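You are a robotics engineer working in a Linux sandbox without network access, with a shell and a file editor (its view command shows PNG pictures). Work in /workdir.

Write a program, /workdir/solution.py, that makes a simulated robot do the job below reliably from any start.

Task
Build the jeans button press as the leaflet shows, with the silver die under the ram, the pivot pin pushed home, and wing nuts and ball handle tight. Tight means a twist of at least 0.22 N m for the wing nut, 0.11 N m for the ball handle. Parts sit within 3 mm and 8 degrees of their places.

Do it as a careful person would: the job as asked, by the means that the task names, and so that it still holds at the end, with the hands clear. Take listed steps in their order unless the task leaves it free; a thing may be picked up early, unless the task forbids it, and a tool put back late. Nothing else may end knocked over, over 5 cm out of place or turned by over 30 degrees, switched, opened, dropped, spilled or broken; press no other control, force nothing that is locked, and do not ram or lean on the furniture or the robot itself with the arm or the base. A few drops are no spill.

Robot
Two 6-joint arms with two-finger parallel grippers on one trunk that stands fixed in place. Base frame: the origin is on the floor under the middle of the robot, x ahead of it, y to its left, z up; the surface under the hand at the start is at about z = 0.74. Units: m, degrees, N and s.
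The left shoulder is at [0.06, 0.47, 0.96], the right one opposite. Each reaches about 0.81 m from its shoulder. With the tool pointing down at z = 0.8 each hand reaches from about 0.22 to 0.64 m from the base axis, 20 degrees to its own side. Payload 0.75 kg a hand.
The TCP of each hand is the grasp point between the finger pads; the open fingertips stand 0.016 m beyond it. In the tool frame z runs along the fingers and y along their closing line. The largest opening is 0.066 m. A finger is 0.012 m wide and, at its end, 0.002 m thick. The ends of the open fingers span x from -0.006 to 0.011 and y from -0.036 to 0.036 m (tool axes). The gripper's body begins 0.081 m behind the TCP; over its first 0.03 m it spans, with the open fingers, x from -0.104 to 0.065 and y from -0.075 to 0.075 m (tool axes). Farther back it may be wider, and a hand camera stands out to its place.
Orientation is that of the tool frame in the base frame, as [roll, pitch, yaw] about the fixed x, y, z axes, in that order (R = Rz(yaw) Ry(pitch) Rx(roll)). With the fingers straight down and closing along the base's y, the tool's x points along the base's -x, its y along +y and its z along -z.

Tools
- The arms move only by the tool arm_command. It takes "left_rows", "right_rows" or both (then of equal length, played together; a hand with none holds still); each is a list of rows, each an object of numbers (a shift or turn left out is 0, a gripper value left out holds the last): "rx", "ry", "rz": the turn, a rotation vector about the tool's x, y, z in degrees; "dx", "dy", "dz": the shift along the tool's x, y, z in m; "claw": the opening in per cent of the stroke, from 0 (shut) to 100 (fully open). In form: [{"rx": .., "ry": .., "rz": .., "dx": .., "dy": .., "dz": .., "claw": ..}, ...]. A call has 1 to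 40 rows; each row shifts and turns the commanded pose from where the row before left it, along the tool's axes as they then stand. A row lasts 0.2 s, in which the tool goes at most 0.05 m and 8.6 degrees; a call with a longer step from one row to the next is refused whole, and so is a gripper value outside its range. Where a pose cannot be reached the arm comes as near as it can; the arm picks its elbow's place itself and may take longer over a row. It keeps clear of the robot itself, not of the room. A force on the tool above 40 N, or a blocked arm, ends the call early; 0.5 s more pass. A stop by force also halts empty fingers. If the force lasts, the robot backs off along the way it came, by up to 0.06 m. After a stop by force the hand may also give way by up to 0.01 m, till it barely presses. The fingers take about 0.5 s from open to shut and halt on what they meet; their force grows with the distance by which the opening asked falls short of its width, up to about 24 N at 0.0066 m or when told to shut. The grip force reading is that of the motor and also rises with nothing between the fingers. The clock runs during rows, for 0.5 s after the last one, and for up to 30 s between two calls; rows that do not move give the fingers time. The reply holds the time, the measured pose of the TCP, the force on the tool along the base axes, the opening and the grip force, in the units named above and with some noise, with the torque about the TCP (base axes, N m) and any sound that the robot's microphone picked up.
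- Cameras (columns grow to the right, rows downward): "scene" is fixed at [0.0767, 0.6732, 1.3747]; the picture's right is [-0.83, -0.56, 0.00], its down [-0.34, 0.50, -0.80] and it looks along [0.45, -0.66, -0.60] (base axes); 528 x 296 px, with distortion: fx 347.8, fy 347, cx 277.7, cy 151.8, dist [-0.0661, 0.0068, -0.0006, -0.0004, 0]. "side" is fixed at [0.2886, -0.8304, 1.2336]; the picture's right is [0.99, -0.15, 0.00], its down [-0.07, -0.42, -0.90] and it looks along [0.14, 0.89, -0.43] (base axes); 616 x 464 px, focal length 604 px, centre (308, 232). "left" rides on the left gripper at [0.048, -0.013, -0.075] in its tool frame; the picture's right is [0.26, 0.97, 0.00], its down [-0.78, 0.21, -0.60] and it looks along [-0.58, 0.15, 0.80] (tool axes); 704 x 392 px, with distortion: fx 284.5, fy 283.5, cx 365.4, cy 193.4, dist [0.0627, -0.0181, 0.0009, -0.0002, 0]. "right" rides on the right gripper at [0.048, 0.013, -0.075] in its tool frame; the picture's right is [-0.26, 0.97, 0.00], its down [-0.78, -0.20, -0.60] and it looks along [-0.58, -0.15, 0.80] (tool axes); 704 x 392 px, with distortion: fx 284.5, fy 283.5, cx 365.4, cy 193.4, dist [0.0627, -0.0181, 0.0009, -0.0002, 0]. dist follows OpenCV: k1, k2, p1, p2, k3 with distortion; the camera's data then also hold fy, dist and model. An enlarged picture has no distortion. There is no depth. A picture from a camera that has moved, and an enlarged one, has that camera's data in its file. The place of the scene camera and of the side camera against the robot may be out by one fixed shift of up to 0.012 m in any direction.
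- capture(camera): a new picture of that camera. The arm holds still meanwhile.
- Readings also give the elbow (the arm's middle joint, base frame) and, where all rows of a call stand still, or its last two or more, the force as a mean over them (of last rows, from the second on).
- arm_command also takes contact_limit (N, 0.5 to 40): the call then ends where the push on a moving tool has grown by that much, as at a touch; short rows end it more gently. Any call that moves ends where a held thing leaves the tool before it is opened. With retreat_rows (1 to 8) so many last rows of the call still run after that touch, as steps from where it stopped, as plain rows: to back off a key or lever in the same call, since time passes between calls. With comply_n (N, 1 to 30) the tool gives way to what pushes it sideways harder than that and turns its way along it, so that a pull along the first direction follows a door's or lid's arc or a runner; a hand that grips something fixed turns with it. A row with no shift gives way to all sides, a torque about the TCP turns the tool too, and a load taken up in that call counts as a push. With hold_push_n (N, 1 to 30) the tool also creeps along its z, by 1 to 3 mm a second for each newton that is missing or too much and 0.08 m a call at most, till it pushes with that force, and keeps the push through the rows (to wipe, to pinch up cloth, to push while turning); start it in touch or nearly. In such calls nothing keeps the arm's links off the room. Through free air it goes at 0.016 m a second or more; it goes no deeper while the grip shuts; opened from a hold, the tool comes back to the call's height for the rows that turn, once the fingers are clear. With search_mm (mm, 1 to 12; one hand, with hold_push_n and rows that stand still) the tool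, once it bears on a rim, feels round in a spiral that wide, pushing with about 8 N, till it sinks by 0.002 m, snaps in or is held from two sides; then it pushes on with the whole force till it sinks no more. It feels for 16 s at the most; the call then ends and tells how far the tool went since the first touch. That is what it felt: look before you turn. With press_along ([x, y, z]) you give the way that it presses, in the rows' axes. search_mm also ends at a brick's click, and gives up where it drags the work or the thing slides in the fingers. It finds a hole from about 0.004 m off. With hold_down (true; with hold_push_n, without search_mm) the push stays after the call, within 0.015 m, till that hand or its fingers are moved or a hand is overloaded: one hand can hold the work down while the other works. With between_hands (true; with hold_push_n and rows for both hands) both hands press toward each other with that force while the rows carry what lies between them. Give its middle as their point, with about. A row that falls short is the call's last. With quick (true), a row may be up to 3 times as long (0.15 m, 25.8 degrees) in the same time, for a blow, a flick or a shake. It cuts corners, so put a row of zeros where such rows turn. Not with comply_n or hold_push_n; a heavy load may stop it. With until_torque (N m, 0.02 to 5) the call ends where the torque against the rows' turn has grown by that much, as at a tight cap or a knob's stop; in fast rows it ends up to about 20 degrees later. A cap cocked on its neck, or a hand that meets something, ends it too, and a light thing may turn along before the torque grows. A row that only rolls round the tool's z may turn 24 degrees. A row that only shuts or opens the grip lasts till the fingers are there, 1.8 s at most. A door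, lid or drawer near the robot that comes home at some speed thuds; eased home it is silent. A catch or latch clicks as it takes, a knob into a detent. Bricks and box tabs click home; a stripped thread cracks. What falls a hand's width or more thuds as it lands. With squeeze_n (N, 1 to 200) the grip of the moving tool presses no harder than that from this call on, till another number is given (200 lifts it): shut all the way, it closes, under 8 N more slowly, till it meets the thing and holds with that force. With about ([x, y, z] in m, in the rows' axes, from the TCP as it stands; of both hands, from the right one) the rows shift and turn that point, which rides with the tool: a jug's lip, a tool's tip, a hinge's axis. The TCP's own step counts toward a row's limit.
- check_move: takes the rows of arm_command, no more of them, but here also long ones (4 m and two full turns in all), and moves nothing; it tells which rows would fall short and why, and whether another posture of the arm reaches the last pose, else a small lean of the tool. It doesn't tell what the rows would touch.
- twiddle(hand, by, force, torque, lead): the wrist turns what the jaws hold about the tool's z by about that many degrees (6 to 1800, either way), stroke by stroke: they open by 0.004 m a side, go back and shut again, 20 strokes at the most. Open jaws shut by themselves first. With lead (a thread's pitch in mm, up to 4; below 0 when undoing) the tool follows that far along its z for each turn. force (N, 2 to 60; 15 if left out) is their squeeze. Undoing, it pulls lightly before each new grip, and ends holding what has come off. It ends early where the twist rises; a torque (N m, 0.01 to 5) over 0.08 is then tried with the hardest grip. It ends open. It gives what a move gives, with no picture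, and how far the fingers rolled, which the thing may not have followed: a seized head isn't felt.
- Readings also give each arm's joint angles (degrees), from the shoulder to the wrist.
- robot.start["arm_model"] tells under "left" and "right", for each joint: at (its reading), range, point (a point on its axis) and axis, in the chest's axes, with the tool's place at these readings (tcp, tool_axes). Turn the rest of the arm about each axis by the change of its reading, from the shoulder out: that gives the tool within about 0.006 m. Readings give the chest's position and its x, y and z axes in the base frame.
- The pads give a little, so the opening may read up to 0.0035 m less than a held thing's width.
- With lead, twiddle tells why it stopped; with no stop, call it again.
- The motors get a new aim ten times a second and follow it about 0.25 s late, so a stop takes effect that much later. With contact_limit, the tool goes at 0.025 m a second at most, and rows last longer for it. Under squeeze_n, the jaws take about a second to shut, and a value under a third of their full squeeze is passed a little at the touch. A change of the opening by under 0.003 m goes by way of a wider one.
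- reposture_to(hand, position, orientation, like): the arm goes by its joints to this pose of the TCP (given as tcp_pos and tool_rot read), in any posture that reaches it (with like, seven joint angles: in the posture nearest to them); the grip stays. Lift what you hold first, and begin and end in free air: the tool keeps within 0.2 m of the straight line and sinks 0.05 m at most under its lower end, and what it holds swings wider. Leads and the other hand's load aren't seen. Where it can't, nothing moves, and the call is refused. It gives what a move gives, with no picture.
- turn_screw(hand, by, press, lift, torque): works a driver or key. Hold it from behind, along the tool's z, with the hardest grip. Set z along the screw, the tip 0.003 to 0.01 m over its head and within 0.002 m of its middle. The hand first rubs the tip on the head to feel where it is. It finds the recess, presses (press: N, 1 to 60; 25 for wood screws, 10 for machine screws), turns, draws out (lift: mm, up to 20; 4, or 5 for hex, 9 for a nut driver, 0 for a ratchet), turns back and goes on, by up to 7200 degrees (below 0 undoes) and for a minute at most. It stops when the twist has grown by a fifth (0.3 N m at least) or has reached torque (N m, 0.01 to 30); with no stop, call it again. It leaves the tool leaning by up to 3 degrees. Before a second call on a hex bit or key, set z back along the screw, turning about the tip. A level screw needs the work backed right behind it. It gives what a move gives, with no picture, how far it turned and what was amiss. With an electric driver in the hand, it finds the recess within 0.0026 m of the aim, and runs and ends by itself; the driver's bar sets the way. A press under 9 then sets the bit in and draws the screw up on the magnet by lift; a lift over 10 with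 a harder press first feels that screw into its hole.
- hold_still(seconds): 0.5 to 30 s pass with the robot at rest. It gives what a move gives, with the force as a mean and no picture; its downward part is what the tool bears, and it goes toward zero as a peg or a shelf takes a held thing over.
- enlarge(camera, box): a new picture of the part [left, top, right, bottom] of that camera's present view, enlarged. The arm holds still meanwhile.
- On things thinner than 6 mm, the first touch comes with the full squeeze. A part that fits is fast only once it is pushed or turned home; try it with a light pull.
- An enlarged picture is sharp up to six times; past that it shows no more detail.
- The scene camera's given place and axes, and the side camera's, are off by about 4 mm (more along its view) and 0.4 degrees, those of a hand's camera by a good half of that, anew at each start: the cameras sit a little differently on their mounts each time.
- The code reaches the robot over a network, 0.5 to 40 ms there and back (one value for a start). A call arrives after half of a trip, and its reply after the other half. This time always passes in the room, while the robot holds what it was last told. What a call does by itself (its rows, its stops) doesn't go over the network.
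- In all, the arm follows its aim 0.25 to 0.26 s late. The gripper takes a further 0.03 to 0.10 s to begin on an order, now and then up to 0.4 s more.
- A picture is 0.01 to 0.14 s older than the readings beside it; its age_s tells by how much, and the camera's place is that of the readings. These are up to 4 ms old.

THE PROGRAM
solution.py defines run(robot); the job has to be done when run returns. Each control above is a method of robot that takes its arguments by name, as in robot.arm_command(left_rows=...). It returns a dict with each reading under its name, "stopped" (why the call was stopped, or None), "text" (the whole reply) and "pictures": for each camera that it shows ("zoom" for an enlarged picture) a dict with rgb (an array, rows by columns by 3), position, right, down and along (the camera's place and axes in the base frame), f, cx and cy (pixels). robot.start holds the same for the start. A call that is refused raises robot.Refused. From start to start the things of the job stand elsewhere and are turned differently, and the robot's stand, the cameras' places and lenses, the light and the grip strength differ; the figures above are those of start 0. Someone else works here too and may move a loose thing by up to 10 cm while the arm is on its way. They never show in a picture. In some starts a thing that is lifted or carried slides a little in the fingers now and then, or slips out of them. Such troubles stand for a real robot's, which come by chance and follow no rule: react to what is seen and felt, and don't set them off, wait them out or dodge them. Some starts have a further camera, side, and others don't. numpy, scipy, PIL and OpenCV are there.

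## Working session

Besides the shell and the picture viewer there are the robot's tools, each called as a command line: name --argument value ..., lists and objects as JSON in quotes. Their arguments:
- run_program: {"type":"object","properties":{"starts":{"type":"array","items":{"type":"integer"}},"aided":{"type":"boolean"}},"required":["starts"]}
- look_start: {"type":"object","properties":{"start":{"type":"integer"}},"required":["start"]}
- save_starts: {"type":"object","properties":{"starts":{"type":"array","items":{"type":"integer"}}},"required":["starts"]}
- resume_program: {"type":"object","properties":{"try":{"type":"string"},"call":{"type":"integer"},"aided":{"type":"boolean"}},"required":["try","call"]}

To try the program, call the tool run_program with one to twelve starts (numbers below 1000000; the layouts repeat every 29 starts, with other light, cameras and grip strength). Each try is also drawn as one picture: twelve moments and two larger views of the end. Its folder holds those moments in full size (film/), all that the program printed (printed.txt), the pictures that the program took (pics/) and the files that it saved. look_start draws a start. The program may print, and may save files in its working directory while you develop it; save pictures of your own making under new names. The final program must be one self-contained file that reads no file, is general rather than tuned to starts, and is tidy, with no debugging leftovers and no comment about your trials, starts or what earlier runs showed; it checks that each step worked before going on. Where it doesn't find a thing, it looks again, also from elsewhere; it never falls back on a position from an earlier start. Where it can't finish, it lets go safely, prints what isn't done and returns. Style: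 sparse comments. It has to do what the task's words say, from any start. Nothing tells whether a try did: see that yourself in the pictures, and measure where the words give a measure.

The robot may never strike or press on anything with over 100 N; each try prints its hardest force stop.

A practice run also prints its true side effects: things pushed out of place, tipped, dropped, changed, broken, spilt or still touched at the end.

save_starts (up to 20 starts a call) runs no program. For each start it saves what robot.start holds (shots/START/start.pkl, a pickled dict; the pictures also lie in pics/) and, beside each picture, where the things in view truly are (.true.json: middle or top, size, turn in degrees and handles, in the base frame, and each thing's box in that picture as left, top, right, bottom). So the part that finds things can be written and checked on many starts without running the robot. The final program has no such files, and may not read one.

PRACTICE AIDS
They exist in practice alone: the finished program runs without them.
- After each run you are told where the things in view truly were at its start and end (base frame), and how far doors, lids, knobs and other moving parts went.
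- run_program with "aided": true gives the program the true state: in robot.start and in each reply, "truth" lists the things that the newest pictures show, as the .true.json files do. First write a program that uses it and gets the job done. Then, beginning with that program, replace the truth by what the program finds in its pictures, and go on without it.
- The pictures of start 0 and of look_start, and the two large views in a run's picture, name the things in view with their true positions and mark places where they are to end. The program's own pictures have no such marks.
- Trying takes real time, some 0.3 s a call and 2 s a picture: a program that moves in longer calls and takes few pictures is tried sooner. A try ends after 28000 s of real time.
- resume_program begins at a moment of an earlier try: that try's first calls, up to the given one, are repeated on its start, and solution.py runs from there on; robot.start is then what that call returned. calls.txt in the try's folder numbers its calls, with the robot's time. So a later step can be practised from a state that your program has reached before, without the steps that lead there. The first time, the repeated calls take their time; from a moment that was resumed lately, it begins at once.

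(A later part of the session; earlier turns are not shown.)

```bash
cd /workdir && cat src/arm.py
```

```text
MASS = {'frame': (0.55, (0.009, 0, 0.055)), 'ram': (0.1, (0, 0, 0.05)), 'lever': (0.12, (0.01, 0, 0.01))}
TIP = np.array([0.0032, 0, 0.0165])


class Setback(Exception):
    """A step did not work and has to be taken up again."""


class Halted(Setback):
    """A move was ended early by the robot."""


class Parted(Halted):
    """A move was ended because the fingers came away from something that they only touched."""


def weights(across, tilt, way=UP, along=None, twist=None):
    """Weights for a shift and a turn that matter from so many mm and degrees on, across and along a way."""
    A, W = np.outer(way, way), np.zeros((6, 6))
    W[:3, :3] = ((np.eye(3) - A) / across + A / (along or across)) * 1000
    W[3:, 3:] = ((np.eye(3) - np.outer(UP, UP)) / tilt + np.outer(UP, UP) / (twist or tilt)) / DEG
    return W


class Arm:
    """One arm: its calibration against the board, and moves that allow for the joints' friction.

    The world's frame is the board's: its top is at BOARD_Z and its grid lines lie at multiples of GRID.
    """

    STICK = np.radians([0.2, 0.28, 0.35, 0.45, 0.35, 0.45])
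    SPREAD = np.r_[np.full(6, 1.6 * DEG), np.full(3, 0.5 * DEG), np.full(3, 0.003), 0.1, 0.1, 0.005, 0.5 * DEG, 0.5 * DEG]

    def __init__(self, robot, side):
        self.robot, self.side = robot, side
        self.sign = 1 if side == 'left' else -1
        start = robot.start
        self.chain = Chain(np.round(np.add(start['arm_model'][side]['point'][1], start['chest position']), 3))
        self.take(start)
        self.aim = self.told
        self.lens = inv(self.told) @ View(start['pictures'][side]).told
        self.bias = np.zeros(6)
        self.adopt(np.zeros(17))
        self.sightings, self.tip, self.grey = [], TIP, np.full(3, 110.0)
        self.learnt = np.zeros((2, 6))
        self.held = self.hold = self.stance = None
        self.in_step = self.parked = False

    def take(self, reply):
        side = self.side
        self.told = pose(Rotation.from_euler('xyz', reply[side + '_tool_rot'], degrees=True).as_matrix(), reply[side + '_tcp_pos'])
        q = np.radians(np.delete(reply[side + '_joint angles'], 2)) * [-self.sign, 1, 1, -self.sign, 1, -self.sign]
        T, axes, points = self.chain.frames(q)
        J = np.vstack([np.cross(axes, T[:3, 3] - points).T * 14, axes.T, np.eye(6)])
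        miss = np.r_[(self.told[:3, 3] - T[:3, 3]) * 14, rotvec(self.told[:3, :3] @ T[:3, :3].T), np.zeros(6)]
        self.q = q + np.linalg.lstsq(J, miss, rcond=None)[0]
        self.width = reply[side + '_gripper_width']
        self.torque = np.array(reply[side + '_ft_torque'])

    def adopt(self, errors):
        """Takes these errors of the joints' zeros, the camera's turn and shift, and the arm's own shift and tilt."""
        self.errors = errors
        self.mount = pose(rot(errors[6:9]), errors[9:12])
        self.stand = shifted(turned(np.eye(4), self.chain.shoulder, np.r_[errors[15:], 0]), errors[12:15])

    def fk(self, q):
        return self.stand @ self.chain.fk(q + self.errors[:6])

    def solve(self, T, near=None):
        """Joint readings for one pose or many, the stretch of the arm, and how far the joints are from their limits."""
        q, stretch = self.chain.solve(inv(self.stand) @ T, near)
        q = q - self.errors[:6]
        return q, stretch, np.minimum(q - Chain.LOW, Chain.HIGH - q).min(-1)

    def ik(self, T, near=None, reach=0.6):
        q, stretch, spare = self.solve(T, near)
        return q if 0.15 < stretch < reach and spare > 0 else None

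    @property
    def heavy(self):
        return bool(self.held) and self.held[0].kind == 'frame'

    @property
    def twist(self):
        """The torque with which the tool rolls clockwise about its own axis."""
        return -self.torque @ self.told[:3, 2]

    @property
    def tool(self):
        return self.fk(self.q)

    def camera(self, q, told):
        return self.fk(q) @ self.mount @ inv(self.chain.fk(q)) @ nudge(told, -self.bias)

    def eye(self, tool):
        return tool @ self.mount @ self.lens

    def facing(self, point, distance, yaw, slant, spin=0.0):
        """The tool's pose at which its camera sees the point above the fingers, looking toward yaw."""
        ray = rot_z(yaw) @ [math.sin(slant), 0, -math.cos(slant)]
        right = rot(ray * spin) @ rot_z(yaw)[:, 1]
        R = np.column_stack([right, np.cross(ray, right), ray]) @ rot([-0.38, 0, 0])
        return pose(R, point - ray * distance) @ inv(self.eye(np.eye(4)))

    def _seen(self, picture):
        view = View(picture)
        view.arm, view.q = self, self.q
        view.fingers = fingers(round(self.width * 1000))
        return self.locate(view)

    def locate(self, view):
        view.T = self.camera(view.q, view.told)
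        view.tool = view.T @ inv(self.eye(np.eye(4)))
        view.blockers, view.grey = [(view.fingers, view.tool, 0.0005)], self.grey
        return view

    def look(self):
        return self._seen(self.robot.capture(camera=self.side)['pictures'][self.side])

    def outlook(self, tool):
        """The view that the camera would have from this pose of the tool."""
        view = View(self.robot.start['pictures'][self.side])
        view.T = self.eye(tool)
        return view

    def zoom(self, points, border=0.008):
        """An enlarged picture of these points, or None if they are out of view."""
        whole = self.outlook(self.tool)
        px = whole.project(points)
        if not whole.inside(px).any():
            return None
        size = np.array([whole.w, whole.h])
        rim = border * whole.f[0] / np.linalg.norm(np.mean(points, 0) - whole.T[:3, 3])
        low, high = np.maximum(px.min(0) - rim, 0), np.minimum(px.max(0) + rim, size)
        half = size / 2 * np.clip(np.max((high - low) / size), 1 / 5, 1)
        centre = np.clip((low + high) / 2, half, size - half)
        return self.enlarged([*(centre - half), *(centre + half)])

    def enlarged(self, box):
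        return self._seen(self.robot.enlarge(camera=self.side, box=[float(v) for v in box])['pictures']['zoom'])

    def _misses(self, errors):
        """How far the fingertips and the camera's poses are from where these errors put them."""
        self.adopt(errors)
        misses = [np.r_[TIP - apply(self.mount, self.tip), 0, 0, 0]]
        for q, told, T, _ in self.sightings:
            C = self.camera(q, told)
            misses.append(np.r_[T[:3, 3] - C[:3, 3], rotvec(T[:3, :3] @ C[:3, :3].T)])
        return np.array(misses)

    def _solve(self, rounds, blur=0.0):
        """Fits the arm's errors to the sightings; blur is the further doubt about their place along the board."""
        errors = self.errors
        slopes = (self._misses(errors)[..., None] - np.stack([self._misses(errors + d * 1e-5) for d in np.eye(len(errors))], -1)) * 1e5
        noises = [np.eye(6) * 0.00025 ** 2] + [noise + np.diag([blur ** 2] * 2 + [0] * 4) for *_, noise in self.sightings]
        for gate in rounds:
            H, pull = np.diag(self.SPREAD ** -2), -errors / self.SPREAD ** 2
            misses = self._misses(errors)
            misses[1:, :2] = (misses[1:, :2] + GRID / 2) % GRID - GRID / 2
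            for miss, noise, J in zip(misses, noises, slopes):
                W = np.linalg.inv(noise)
                W = W / (1 + miss @ W @ miss / gate)
                H, pull = H + J.T @ W @ J, pull + J.T @ W @ miss
            errors = errors + np.linalg.solve(H, pull)
        self.adopt(errors)

    def shift(self, x, y):
        self.adopt(self.errors + np.r_[np.zeros(12), x, y, 0, 0, 0])

    def sight(self, view):
        """Notes where the board's grid puts the camera of this picture."""
        found = fit_grid(view, view.T)
        if found is not None:
            noise = 6 * np.linalg.inv(found[1] + np.eye(6)) + np.diag([0.0003] * 3 + [0.06 * DEG] * 3) ** 2
            self.sightings.append((view.q, view.told, found[0], noise))
        return found is not None

    def calibrate(self, views):
        """Works out the arm's errors, up to whole squares, from pictures of the board made with open fingers."""
        self.gauge_lens(views)
        if sum(self.sight(view) for view in views) < 5:
            raise Setback('the board is not to be seen')
        self._solve((1e5, 1e3, 100, 30), blur=1.0)
        phases = np.exp(2j * np.pi / GRID * self._misses(self.errors)[1:, :2])
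        self.shift(*np.angle(phases.sum(0)) * GRID / (2 * np.pi))
        self._solve((30, 30), blur=0.003)
        self._solve((100, 30, 30))
        self._solve((30, 30))
        self.grey = np.median(np.vstack([ground_colours(view) for view in views if not view.dist.any()]), 0)

    def gauge_lens(self, views):
        """Takes the camera's place on the hand, and the bias of its readings, from pictures made at rest."""
        due = [self.chain.fk(view.q) @ self.lens for view in views]
        A = np.vstack([np.hstack([T[:3, :3], np.eye(3)]) for T in due] + [0.3 * np.eye(6)])
        misses = [np.column_stack([view.told[:3, 3] - T[:3, 3], rotvec(view.told[:3, :3] @ T[:3, :3].T)]) for view, T in zip(views, due)]
        x = np.linalg.lstsq(A, np.vstack(misses + [np.zeros((6, 2))]), rcond=None)[0]
        self.lens, self.bias = self.lens @ pose(rot(x[:3, 1]), x[:3, 0]), x[3:].T.ravel()
        mounted = [copy.copy(view) for view in views if not view.dist.any()]
        for view in mounted:
            view.T, view.blockers = self.lens, []
        self.tip = apply(fit_shape(mounted, fingers(66.5), np.eye(4), leeway(4, 0.4), 0.005, pivot=TIP)[0], TIP)

    def turned_to(self, limb, R, near):
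        """The joint angles with this waist, shoulder and elbow at which the tool's axes are R, or None."""
        T = self.fk(np.r_[limb, 0, 0, 0])
        return self.ik(pose(R, T[:3, 3] + (R[:, 2] - T[:3, 2]) * Chain.HAND), near, 0.605)

    def toil(self, q, held):
        """The shoulder's load as a share of what it is sure to lift."""
        return -self.band(q, held)[0, 1] / (4.55 * DEG) + self.learnt[0, 1] / (4.55 * DEG)

    def band(self, q, held=None):
        """How far the aim must lead each joint to turn it backward and forward."""
        T, axes, points = self.chain.frames(q)
        out = np.cross(axes[1], UP)
        elbow, wrist, tip = (np.array([points[2], points[3], T[:3, 3]]) - points[0]) @ out
        weight = 4.7 * elbow + 5.5 * (wrist - elbow) + 1.3 * (tip - wrist)
        sag = np.zeros(6)
        if held or self.held:
            kind, G = held or (self.held[0].kind, self.held[1])
            mass, centre = MASS.get(kind, (0.02, (0, 0, 0)))
            sag = np.sum(np.cross(apply(T @ G, centre) - points, UP * 9.8 * mass) * axes, 1)
        edges = np.radians([[-0.13, -weight, -0.55, 0, -0.25, -0.1], [0.13, 0.45 - 0.35 * weight, -0.05, 0, 0.05, 0.1]])
        return edges + sag / [[1e9, 74, 170, 32, 75, 15], [1e9, 210, 280, 32, 75, 15]] + self.learnt

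    def order(self, aim):
        """Gives the motors these angles; for short ways only."""
        self.aim = self.chain.fk(aim)
        like = np.insert(np.degrees(aim) * [-self.sign, 1, 1, -self.sign, 1, -self.sign], 2, 0)
        try:
            self._call(self.robot.reposture_to, hand=self.side, position=self.aim[:3, 3].tolist(), like=like.tolist(),
                       orientation=Rotation.from_matrix(self.aim[:3, :3]).as_euler('xyz', degrees=True).tolist())
        except Parted:
            self.order(aim)
        self.in_step = True

    def resync(self):
        self.order(self.q + self.band(self.q).mean(0))

    def _call(self, control, **arguments):
        try:
            reply = control(**arguments)
            self.take(reply)
            reason = reply['stopped']
        except self.robot.Refused as refusal:
            reason = 'refused: %s' % refusal
        if reason:
            self.aim, self.in_step = self.chain.fk(self.q + self.band(self.q).mean(0)), False
            raise (Parted if 'left the tool' in reason and not self.held else Halted)(reason)

    def _send(self, rows, **options):
        for first in range(0, len(rows), 40):
            self._call(self.robot.arm_command, **{self.side + '_rows': rows[first:first + 40]}, **options)

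    def _rows_to(self, q, longest):
        start, goal, rows = self.aim, self.chain.fk(q), []
        count = 1 + int(max(np.linalg.norm(goal[:3, 3] - start[:3, 3]) / 0.048, angle_between(start, goal) / longest))
        for k in range(count):
            T = between(start, goal, (k + 1) / count)
            step = inv(self.aim) @ T
            rows.append(dict(zip(('dx', 'dy', 'dz', 'rx', 'ry', 'rz'), np.r_[step[:3, 3], np.degrees(rotvec(step[:3, :3]))].tolist())))
            self.aim = T
        return rows

    def drive(self, path, pace=0.03, free=True, rest=False, opening=None, corners=False, **options):
        """Follows joint waypoints at pace m a row. In free air the friction is learnt; rest takes the strain off at the end."""
        first = last = self.q
        way, rows, longest = np.full(6, 0.5), [], (25 if options.get('quick') else 8.4) * DEG
        for goal in path:
            A, B = self.chain.fk(last), self.chain.fk(goal)
            turn = max(angle_between(A, B), np.abs(goal - last).max() * 0.7)
            count = 1 + int(max(np.linalg.norm(B[:3, 3] - A[:3, 3]) / pace, turn / min(0.9 * longest, pace * 5)))
            before, way = way, np.where(np.abs(goal - last) > 0.02 * DEG, goal > last, way)
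            for k in range(0 if corners or before[1] == 0.5 else 1, count + 1):
                q = last + (goal - last) * k / count
                low, high = self.band(q)
                rows += self._rows_to(q + low + (high - low) * way, longest)
            first, last = last, goal
        rows += [{}]
        if rest:
            rows += self._rows_to(last + (low + high) / 2, longest)
        if opening is not None:
            rows[0]['claw'] = min(100.0, 100 * opening / STROKE)
        try:
            self._send(rows, **options)
        except Parted:
            self.resync()
            nearest = int(np.argmin(np.abs(np.array(path) - self.q).max(1)))
            return self.drive(path[nearest:], pace, False, rest, opening, corners, **options)
        if free:
            self._learn(first, last, way, 0.3 if rest else 0.6)

    def _learn(self, first, goal, way, gain):
        T, axes, points = self.chain.frames(self.q)
        short = goal - self.q
        short[:3] = np.linalg.solve(np.cross(axes, T[:3, 3] - points)[:3].T, self.chain.fk(goal)[:3, 3] - T[:3, 3])
        short = np.clip(short, -0.8 * DEG, 0.8 * DEG)
        self.learnt[:, 3:] += 0.12 * short[3:] * (abs(goal[4]) > 0.4)
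        for j in range(3):
            if way[j] != 0.5:
                self.learnt[int(way[j]), j] += short[j] * gain * (1 if abs(goal[j] - first[j]) > 0.2 * DEG else 0.5)

    def line(self, T, start=None, q=None):
        """Joint waypoints of a straight way to T, or None."""
        start, q = (self.tool, self.q) if start is None else (start, q)
        count = 1 + int(max(np.linalg.norm(T[:3, 3] - start[:3, 3]) / 0.012, angle_between(start, T) / (6 * DEG)))
        path = []
        for k in range(count):
            before, q = q, self.ik(between(start, T, (k + 1) / count), q, 0.604)
            if q is None or np.abs(q - before).max() > 0.6:
                return None
            path.append(q)
        return path

    def slide(self, T, **options):
        path = self.line(T)
        if path is None:
            raise Halted('out of reach')
        self.drive(path, **options)

    def reaching(self, point, goal, roll):
        """Joint angles with this roll that bring a point of the tool to a nearby goal, mostly by the wrist and without the shoulder."""
        q, shares = np.r_[self.q[:5], roll], np.array([0.25, 0, 0.5, 1, 1, 0])
        for _ in range(3):
            T, axes, points = self.chain.frames(q)
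            J = np.cross(axes, apply(T, point) - points).T * shares
            q = q + shares * (J.T @ np.linalg.solve(J @ J.T + 1e-4 * np.eye(3), goal - apply(self.fk(q), point)))
        return q

    def levers(self, point):
        """How a point of the tool shifts and turns with each joint."""
        T, axes, points = self.chain.frames(self.q)
        return np.vstack([np.cross(axes, apply(T, point) - points).T, axes.T])

    def step(self, change, free=True, keep=0.5):
        """Turns the joints a little; keep is the share of their last shortfall that is still pushed for."""
        before, (low, high) = self.q, self.band(self.q)
        aim, sign = self.chain.solve(self.aim, before)[0], np.sign(change) * (np.abs(change) > 0.02 * DEG)
        edge = np.where(sign > 0, high, low)
        lead = change + keep * sign * np.maximum(sign * (aim - before - edge), 0)
        aim = np.where(sign == 0, aim, before + edge + lead)
        self.order(aim)
        left = (lead - self.q + before) * sign
        moved = (self.q - before) * sign > 0.4 * self.STICK
        gain = free * np.where(moved, 0.35, 0.3 * (left > self.STICK)) * np.abs(sign)
        self.learnt[(sign > 0).astype(int), np.arange(6)] += gain * sign * np.clip(left, -0.6 * DEG, 0.6 * DEG)

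    def nudge(self, shift, turn, point, weights, free=True, keep=0.5):
        """Shifts and turns the tool a little about a point, with the joints whose sticking matters least."""
        A, wanted = weights @ self.levers(point), weights @ np.r_[shift, turn]
        lag = self.chain.solve(self.aim, self.q)[0] - self.q
        low, high = self.band(self.q)
        options = []
        for moving in itertools.product((0, 1), (0, 1), (0, 1), (0, 1), (0, 1), (1,)):
            B = A * moving
            change = np.linalg.solve(B.T @ B + np.eye(6) / (3 * DEG) ** 2, B.T @ wanted)
            slack = np.maximum(np.where(change > 0, high - lag, lag - low), 0)
            doubt = (0.3 * self.STICK) ** 2 + (0.12 * slack) ** 2 + (self.heavy and change[1] < 0) * np.eye(6)[1]
            options.append((np.sum((B @ change - wanted) ** 2) + np.sum(B * B, 0) @ doubt, change))
        self.step(min(options[1:], key=lambda option: option[0])[1], free, keep)

    def miss(self, T, point):
        """The shift of a point of the tool, and the turn, that would bring it to T."""
        now = self.tool
        return apply(T, point) - apply(now, point), rotvec(T[:3, :3] @ now[:3, :3].T)

    def settle(self, T, within=0.001, point=(0.003, 0, 0.012), tries=8):
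        """Corrects till the given point of the tool is that near its place in T."""
        for _ in range(tries):
            shift, turn = self.miss(T, point)
            if np.linalg.norm(shift) < within:
                return True
            self.nudge(shift * min(1, 0.008 / np.linalg.norm(shift)), turn, point, weights(0.5, 0.8))
        return False

    def jaws(self, opening, squeeze=200):
        self._send([{'claw': min(100.0, 100 * opening / STROKE)}], squeeze_n=squeeze)
```

```bash
cd /workdir && cat src/plan.py
```

```text
class Hold:
    """One way to have a part in the fingers; G is the part's pose in the tool's frame."""

    def __init__(self, arm, kind, grip, pitch, flip):
        centre, axis, width, depth, self.price = grip
        y = unit(axis)
        z = rot(y * pitch) @ ((0, 1, 0) if y[2] else -UP)
        R = np.column_stack([np.cross(y * flip, z), y * flip, z])
        self.G = inv(pose(R, (centre - R @ (3.2, 0, 16.5 - depth)) / 1000))
        self.arm, self.kind, self.grip, self.pitch, self.flip = arm, kind, grip, pitch, flip
        self.centre, self.width = np.divide(centre, 1000), width / 1000
        self.corners = np.vstack([fingers(round(width) + 6).corners, palm(-arm.sign).corners])

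    def resembles(self, other):
        return (self.arm, self.grip, self.flip) == (other.arm, other.grip, other.flip) and abs(self.pitch - other.pitch) < 15 * DEG

    def fits(self):
        own, shut = apply(self.G, SHAPES[self.kind].skin), fingers(round(self.width * 1000) + 3)
        return min(shape.gap(own + (0, 0, back)).min() for shape in (shut, palm(-self.arm.sign)) for back in (0, 0.01, 0.025)) > 0

    def entry(self):
        """How far back the fingers are clear of the part."""
        own = apply(self.G, SHAPES[self.kind].skin)
        return max(0.04, 0.028 - own[np.abs(own[:, :2]).max(1) < 0.04, 2].min())


def holds(arm, kind):
    pitches = range(-170 if kind in ('frame', 'lever') else 0, 181, 10)
    return [Hold(arm, kind, grip, pitch * DEG, flip) for grip in GRIPS[kind] for pitch in pitches for flip in (1, -1)]


def strain(arm, T, near=None):
    """How awkward one pose or many are for fine work; about 1 near a limit."""
    q, stretch, spare = arm.solve(T, near)
    bend, rise = np.abs(q[..., 4]), T[..., 2, 2]
    cost = ((np.maximum(np.maximum(stretch - 0.54, 0.27 - stretch), 0) / 0.045) ** 2 + (np.maximum(30 * DEG - bend, 0) / (18 * DEG)) ** 2
            + (np.maximum(14 * DEG - spare, 0) / (10 * DEG)) ** 2 + 0.5 * (1 + rise) + 0.05 * q[..., 3] ** 2)
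    return np.where((bend < 5 * DEG) | (spare < 1 * DEG) | (stretch > 0.595) | (stretch < 0.16) | (rise > 0.2), np.inf, cost)


class Stance:
    """The arm with a hold on a part that lies at P: it comes along its fingers and leaves by rise, or the other way round."""

    def __init__(self, hold, P, rise, slack):
        self.hold, self.P, self.rise, self.opening = hold, P, rise, hold.width + 2 * slack
        self.T = P @ inv(hold.G)
        self.entry, self.lifted = shifted(self.T, -self.T[:3, 2] * hold.entry), shifted(self.T, rise)
        self.q = hold.arm.solve(self.T)[0]
        self.q_entry, self.q_lifted = (hold.arm.ik(T, self.q) for T in (self.entry, self.lifted))
        self.q_over = self.q_lifted
        if hold.kind == 'frame' and self.q_lifted is not None:
            self.q_lifted, self.q_over = (hold.arm.turned_to(self.q[:3] - (0, lean, rise[2] / Chain.FORE - 1.2 * lean), self.T[:3, :3], self.q)
                                          for lean in (0, 2 * DEG))

    def widen(self, lying):
        """Opens the fingers so far that they pass a part that lies askew; False if they cannot."""
        own = apply(inv(self.T) @ lying, SHAPES[self.hold.kind].skin)
        while self.opening < STROKE - 0.002:
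            if min(fingers(round(self.opening * 1000)).gap(own + (0, 0, back)).min() for back in (0, 0.008, 0.02)) > 0.003:
                return True
            self.opening += 0.003
        return False

    def price(self, space):
        """What narrow gaps and an awkward way in or out cost."""
        hold = self.hold
        if not hold.fits or any(q is None or np.abs(q - self.q).max() > 0.8 for q in (self.q_entry, self.q_lifted, self.q_over)):
            return math.inf
        gap = space.forearm(self.q)
        for T, opening in ((self.T, self.opening), (self.T, hold.width), (self.entry, self.opening),
                           (between(self.T, self.entry, 0.4), self.opening), (self.lifted, hold.width)):
            gap = min(gap, space.gap(T, opening))
            if gap < 0.0003:
                return math.inf
        toil = max(hold.arm.toil(self.q, (hold.kind, hold.G)) - 0.92, 0)
        return 1.5 * (max(0.006 - gap, 0) / 0.005) ** 2 + 0.3 * min(float(strain(hold.arm, self.lifted, self.q)), 10) + 4 * toil


class Station:
    """A place where a part is picked up or put down: the poses that will do, and the cost of each hold on each."""

    def __init__(self, P, rise, spins, slack, price=0.0, seat=None):
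        self.P, self.rise, self.slack, self.price, self.seat = P, np.asarray(rise, float), slack, price, seat
        self.poses = [P @ pose(rot_z(2 * math.pi * k / spins)) for k in range(spins)]
        self.prices, self.plain = [0.0] * spins, spins
        self.stances = {}

    def loosen(self, askew=False):
        """Adds grips that are a little high; with askew also those that turn the lever as the fingers shut."""
        for height in (0.0015, 0.003):
            self.poses += [shifted(P, UP * height) for P in self.poses[:self.plain]]
            self.prices += [0.8 + 500 * height] * self.plain
        centre = apply(self.P, np.divide(GRIPS['lever'][0][0], 1000))
        for yaw, roll, height in itertools.product((0, -15, 15, -25, 25, -35, 35, -45, 45) * askew, (0, -8, 8, -16, 16, -24, 24), (0, 2)):
            P = turned(turned(self.P, centre, self.P[:3, 0] * roll * DEG), centre, UP * yaw * DEG)
            self.poses.append(shifted(P, UP * (height + abs(roll) / 10) / 1000))
            self.prices.append(1 + (yaw / 25) ** 2 + (roll / 14) ** 2 + height)
        return self

    def rate(self, grips, spaces):
        self.spaces, self.costs = spaces, []
        for arm, group in itertools.groupby(grips, lambda hold: hold.arm):
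            group = list(group)
            T = np.array(self.poses)[None] @ np.array([inv(hold.G) for hold in group])[:, None]
            cost = strain(arm, T) + np.array([hold.price for hold in group])[:, None] + self.prices
            lowest = (T[..., 2, :3] @ np.array([hold.corners.T for hold in group])).min(-1) + T[..., 2, 3]
            cost[lowest < spaces[arm].scene.level(self.P[:3, 3])] = np.inf
            if self.seat:
                ray = T[..., :3, :3] @ unit((0, 0, 0.012) - arm.lens[:3, 3])
                cost += 0.8 * (1 - np.abs(ray @ unit(self.rise)))
            self.costs.append(cost)
        self.costs = np.vstack(self.costs)
        return self

    def check(self, grips, h):
        """Checks the cheapest pose for a hold against the room; returns its stance if that had been done before."""
        k, hold = int(self.costs[h].argmin()), grips[h]
        if (h, k) in self.stances:
            return self.stances[h, k]
        space = self.spaces[hold.arm]
        stance = self.stances[h, k] = Stance(hold, self.poses[k], self.rise, self.slack)
        if k >= 3 * self.plain and not (stance.widen(self.P) and space.gap_of(SHAPES[hold.kind], stance.P, False) > 0.004):
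            self.costs[h, k] = math.inf
        else:
            self.costs[h, k] += stance.price(space)
        if self.seat and self.costs[h, k] < math.inf:
            self.costs[h, k] += self.seat(stance, space)
        return None


def cheapest_chain(stations, grips, fewest, most):
    """The cost of the best way from the first station to the last in so many legs, and its first pick and put."""
    least = np.array([station.costs.min(1) for station in stations])
    prices, last = np.array([station.price for station in stations]), len(stations) - 1
    no_first_put, no_pick = np.zeros(least.shape), np.zeros(least.shape)

    @functools.lru_cache(None)
    def linked(source, goal, h):
        hold, ends = grips[h], (stations[source].check(grips, h).q_lifted, stations[goal].check(grips, h).q_over)
        return hold.kind != 'frame' or stations[source].spaces[hold.arm].carry(*ends, hold, hold.G) is not None

    while True:
        spent, layers = np.r_[0, np.full(last, np.inf)], []
        for legs in range(1, most + 1):
            picked = spent[:, None] + least + no_pick
            put = picked.min(0) + least + prices[:, None] + (no_first_put if legs == 1 else 0)
            layers.append((put[last].min() if legs >= fewest else math.inf, picked.argmin(0), put.argmin(1)))
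            spent = np.r_[np.inf, put[1:last].min(1), np.inf]
        count = int(np.argmin([layer[0] for layer in layers]))
        if layers[count][0] == math.inf:
            return math.inf, None, None
        chain, k = [], last
        for _, source, hold in layers[count::-1]:
            chain.insert(0, (source[hold[k]], k, hold[k]))
            k = chain[0][0]
        ends = [(last, chain[-1][2])] + [(k, h) for *both, h in chain for k in both]
        unchecked = next(((k, h) for k, h in ends if stations[k].check(grips, h) is None), None)
        if unchecked:
            least[unchecked] = stations[unchecked[0]].costs[unchecked[1]].min()
            continue
        source, goal, h = next((leg for leg in chain[::-1] if not linked(*leg)), (None,) * 3)
        if source is None:
            return (layers[count][0], *(stations[k].check(grips, chain[0][2]) for k in chain[0][:2]))
        (no_pick[source] if source else no_first_put[goal])[h] = math.inf


def free_stations(scene, kind, space):
    """Stations on free parts of the board at which a part can be put down to be gripped anew."""
    shape, found = SHAPES[kind], []
    taken = cKDTree(space.points[:, :2])
    for way, price in PAUSES[kind]:
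        count = 1 if way == (0, 0) and kind not in SPINS else 18
        for yaw in np.arange(count) * 2 * math.pi / count:
            P = scene.rest(kind, way, yaw, scene.board.T[:3, 3])
            foot = apply(P, shape.skin)[:, :2]
            foot = foot[np.unique(np.round(foot / 0.008), axis=0, return_index=True)[1]]
            for xs, ys in itertools.product(*CELLS):
                places = np.array(list(itertools.product(xs, ys))) / 100
                room = np.minimum(taken.query(foot + places[:, None], distance_upper_bound=0.05)[0].min(1), 0.05)
                room[np.any(np.abs(foot + places[:, None] - scene.board.T[:2, 3]) > (0.205, 0.335), (1, 2))] = 0
                if room.max() > 0.014:
                    station = Station(shifted(P, (*places[room.argmax()], 0)), UP * LIFT, SPINS.get(kind, 12 if count > 1 else 24),
                                      0.005, 2.5 + price + 0.012 / room.max())
                    found.append(station.loosen() if price > 2 else station)
    return found


def plan_transfer(scene, arms, part, goal, coming=None):
    """The first pick and put on a part's way to the goal station, and whether that put is the last.

    With coming, the points of what is yet to be built: the move that gets the part out from behind it, or None if it can stay.
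    """
    points = scene.points(part)
    now = {arm: Space(scene, arm, points) for arm in arms}
    later = now if coming is None else {arm: Space(scene, arm, np.vstack([points, coming])) for arm in arms}
    grips = [hold for arm in arms for hold in holds(arm, part.kind)]
    for hold in grips:
        hold.price += 1.2 * sum(hold.resembles(other) for other in part.failed)

    def start(spaces):
        return Station(part.T, UP * LIFT, SPINS.get(part.kind, 24), 0.005).loosen(part.kind == 'lever').rate(grips, spaces)

    first = start(later)
    cost, pick, put = cheapest_chain([first, goal.rate(grips, later)], grips, 1, 1)
    if cost > 5.5:
        pauses = [station.rate(grips, later) for station in free_stations(scene, part.kind, later[arms[0]])]
        cost, pick, put = cheapest_chain([first] + pauses + [goal], grips, 1, 3)
        if coming is not None:
            sooner, pick, put = cheapest_chain([start(now)] + pauses + [goal], grips, 2, 3)
            note('stage?', part.kind, cost, sooner)
            if sooner < cost - 0.2:
                return pick, put, False
    if coming is not None:
        return None
    if pick is None:
        raise Setback('no way to grip the ' + part.kind)
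    note('plan', part.kind, pick.hold.arm.side, pick.hold.grip[:2], round(pick.hold.pitch / DEG), pick.hold.flip, cost, put in goal.stances.values())
    return pick, put, put in goal.stances.values()


def plan_put(scene, part, hold):
    """A stance at which a held part can be put down out of the way."""
    spaces = {hold.arm: Space(scene, hold.arm, scene.points(part))}
    stations = [station.rate([hold], spaces) for station in free_stations(scene, part.kind, spaces[hold.arm])]
    while True:
        station = min(stations, key=lambda station: station.costs.min() + station.price, default=None)
        if station is None or station.costs.min() == math.inf:
            raise Setback('no place to put the %s down' % part.kind)
        stance = station.check([hold], 0)
        if stance:
            return stance


ARC = 6 * DEG
SLACK = 0.012
# The openings at which the fingers drive the wings and pass them, and how far the wings then lag behind the tool.
DRIVING, PASSING, LAG = 0.021, 0.043, 52 * DEG


def arc(space, T, q, S, opening, steps, margin=0.003):
    """Joint waypoints that take the tool from T clockwise round the z axis of S as far as there is room."""
    path = []
    for k in range(1, steps + 1):
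        U = turned(T, S[:3, 3], -S[:3, 2] * k * ARC)
        before, q = q, space.arm.ik(U, q, 0.59)
        if q is None or np.abs(q - before).max() > 0.4 or abs(q[4]) < 14 * DEG or min(space.gap(U, opening), space.forearm(q)) < margin:
            break
        path.append(q)
    return path


class Orbit:
    """An arc round the ball's axis along which an arm can turn it with one hold: from the spin high down to low."""

    def __init__(self, hold, high, path, price):
        self.hold, self.arm, self.path, self.price = hold, hold.arm, path, price
        self.high, self.low = high, high - ARC * (len(path) - 1)

    @property
    def twist(self):
        """The torque about the vertical: the mean of two ways to reckon it."""
        return (self.arm.torque[2] - self.arm.twist / self.arm.told[2, 2]) / 2

    def pose(self, S, spin):
        return S @ pose(rot_z(spin)) @ inv(self.hold.G)

    def joints(self, S, spin):
        return self.arm.solve(self.pose(S, spin), self.path[int(np.clip((self.high - spin) / ARC, 0, len(self.path) - 1))])[0]

    def way(self, S, start, end, skew=np.zeros(3)):
        shares = np.linspace(0, 1, 2 + int(abs(end - start) / ARC))[1:]
        return [self.joints(shifted(S, skew * share), start + (end - start) * share) for share in shares]


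def above(spaces, S):
    return [Space(space.scene, space.arm, space.points[space.points[:, 2] > S[2, 3] + 0.009]) for space in spaces]


def orbits(spaces, S):
    found = []
    for space, pitch, flip in itertools.product(above(spaces, S), (0, 6, 12, 18, 24, 30, 37, 45, 55), (1, -1)):
        hold = Hold(space.arm, 'ball', GRIPS['ball'][0], pitch * DEG, flip)
        poses = np.array([S @ pose(rot_z(-k * ARC)) @ inv(hold.G) for k in range(60)])
        cost, (q, stretch, spare) = strain(space.arm, poses), space.arm.solve(poses)
        _, far, left = space.arm.solve(poses @ pose(None, (0, 0, -0.035)))
        cost[(stretch > 0.587) | (far > 0.594) | (np.minimum(spare, left) < 4 * DEG)] = np.inf
        cost += [c < 4 and 4 * max(1.4 - 200 * min(space.gap(T, hold.width + SLACK), space.forearm(j)), 0) ** 2 for c, T, j in zip(cost, poses, q)]
        for limit in (1.5, 4):
            linked = (np.abs(q - np.roll(q, -1, 0)).max(1) < 0.3) & (cost < limit) & np.roll(cost < limit, -1)
            for first in np.flatnonzero(linked & ~np.roll(linked, 1)):
                k = (first + np.arange(min(np.argmin(np.roll(linked, -first)), 50) + 1)) % 60
                if len(k) > 4:
                    found.append(Orbit(hold, -first * ARC, q[k], cost[k].mean() + 0.3 * cost[k].max() + 0.03 * max(pitch - 24, 0)))
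    if not found:
        raise Setback('no way to turn the ball')
    return found


class Fork:
    """The parted fingers as a fork that drives a nut by its wings: the tool leans clear of the frame and rolls about its own axis."""

    def __init__(self, arm, tilt, yaw):
        self.arm, self.tilt, self.yaw = arm, tilt, yaw
        self.lean = rot(rot_z(yaw)[:, 1] * tilt)
        self.high = self.low = self.price = None

    @property
    def twist(self):
        return self.arm.twist * math.cos(self.tilt)

    @property
    def spin(self):
        x = self.lean.T @ self.arm.tool[:3, 0]
        return self.low - 1 + (math.atan2(x[1], x[0]) - self.low + 1) % (2 * math.pi)

    def point(self, opening):
        """The point of the tool that lies midway between the wings; the lower fingertip stays above the washer."""
        tips = max(0.0045, (opening / 2 + 0.003) * math.sin(self.tilt))
        return TIP - (0, 0, (0.011 - tips) / math.cos(self.tilt))

    def pose(self, S, spin, opening):
        R = self.lean @ rot_z(spin) * (1, -1, -1)
        return pose(R, S[:3, 3] + UP * 0.011 - R @ self.point(opening))

    def joints(self, S, spin, opening=DRIVING):
        roll = self.arm.solve(self.pose(S, spin, opening), self.arm.q)[0][5]
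        return self.arm.reaching(self.point(opening), S[:3, 3] + UP * 0.011, roll)

    def way(self, S, start, end, opening):
        return [self.joints(S, spin, opening) for spin in np.linspace(start, end, 2 + int(abs(end - start) / (22 * DEG)))]

    def start(self, wings):
        """The highest spin at which the fingers can close in behind wings that stand at this one."""
        return self.high - (self.high - wings + 15 * DEG) % math.pi


def plan_fork(spaces, S, shunned):
    """The best fork with room for strokes of half a turn."""
    options, spins = [], -np.arange(36) * 10 * DEG
    for space, tilt, yaw in itertools.product(above(spaces, S), range(6, 40, 3), range(0, 360, 15)):
        fork = Fork(space.arm, tilt * DEG, yaw * DEG)
        poses = np.array([fork.pose(S, spin, PASSING) for spin in spins])
        cost = np.max([strain(space.arm, poses @ pose(None, (0, 0, -back))) * share for back, share in ((0, 1), (0.035, 0.5))], 0)
        cost += (tilt / 17) ** 2 + 2 * sum(angle_between(fork.lean, other.lean) < 0.15 and fork.arm is other.arm for other in shunned)
        options.append((cost.min(), cost, fork, space, poses))
    best, windows = None, (np.arange(36)[:, None] + np.arange(24)) % 36
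    for least, cost, fork, space, poses in sorted(options, key=lambda option: option[0]):
        if least >= (best.price if best else math.inf):
            break
        q = space.arm.solve(poses)[0]
        cost += [5 * max(1 - min(space.gap(T, PASSING), space.forearm(j)) / 0.0065, 0) ** 2 for T, j in zip(poses, q)]
        prices = np.where(np.abs(np.diff(q[windows], axis=1)).max((1, 2)) < 0.4, cost[windows].max(1), np.inf)
        first = prices.argmin()
        fork.high, fork.low, fork.price = spins[first], spins[first] - 230 * DEG, prices[first]
        if fork.price < (best.price if best else least + 7):
            best = fork
    if best is None:
        raise Setback('no way to turn the wing nut')
    return best


def plan_pin(spaces, frame, pinch, short):
    """An arm, its pose in the frame's axes when it has got the pin home, and the joint angles from which it sets out.

    Its fingers span the pin's head and the far cheek beside the pin's tip, or without pinch stand shut behind the head.
    """
    options = []
    for space, pitch, flip in itertools.product(spaces, range(-90, 91, 10), (1, -1)):
        out = rot_y(pitch * DEG) @ UP
        y = unit(5 * out + (0, 46, 0)) * flip if pinch else np.cross(out, (0, flip, 0))
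        z = -unit(out - y * (out @ y))
        R = np.column_stack([np.cross(y, z), y, z])
        tip = (28, -9.5, 158.2) + 3.5 * out if pinch else (28, -40.5, 158.2) - 4 * out
        local = pose(R, tip / 1000 - R @ TIP)
        T = frame @ local
        first = shifted(T, -frame[:3, 1] * (short / 2 if pinch else short + 0.005))
        q = space.arm.ik(shifted(first, -T[:3, 2] * 0.04), space.arm.solve(T)[0])
        if q is not None and min(space.gap(first, STROKE * pinch), space.gap(T, STROKE * pinch), space.forearm(q)) > 0.001:
            options.append((float(strain(space.arm, T)) + (pitch / 90) ** 2, space.arm, local, q))
    if min([math.inf] + [option[0] for option in options]) == math.inf:
        raise Setback('no way to push the pin')
    return min(options, key=lambda option: option[0])[1:]
```

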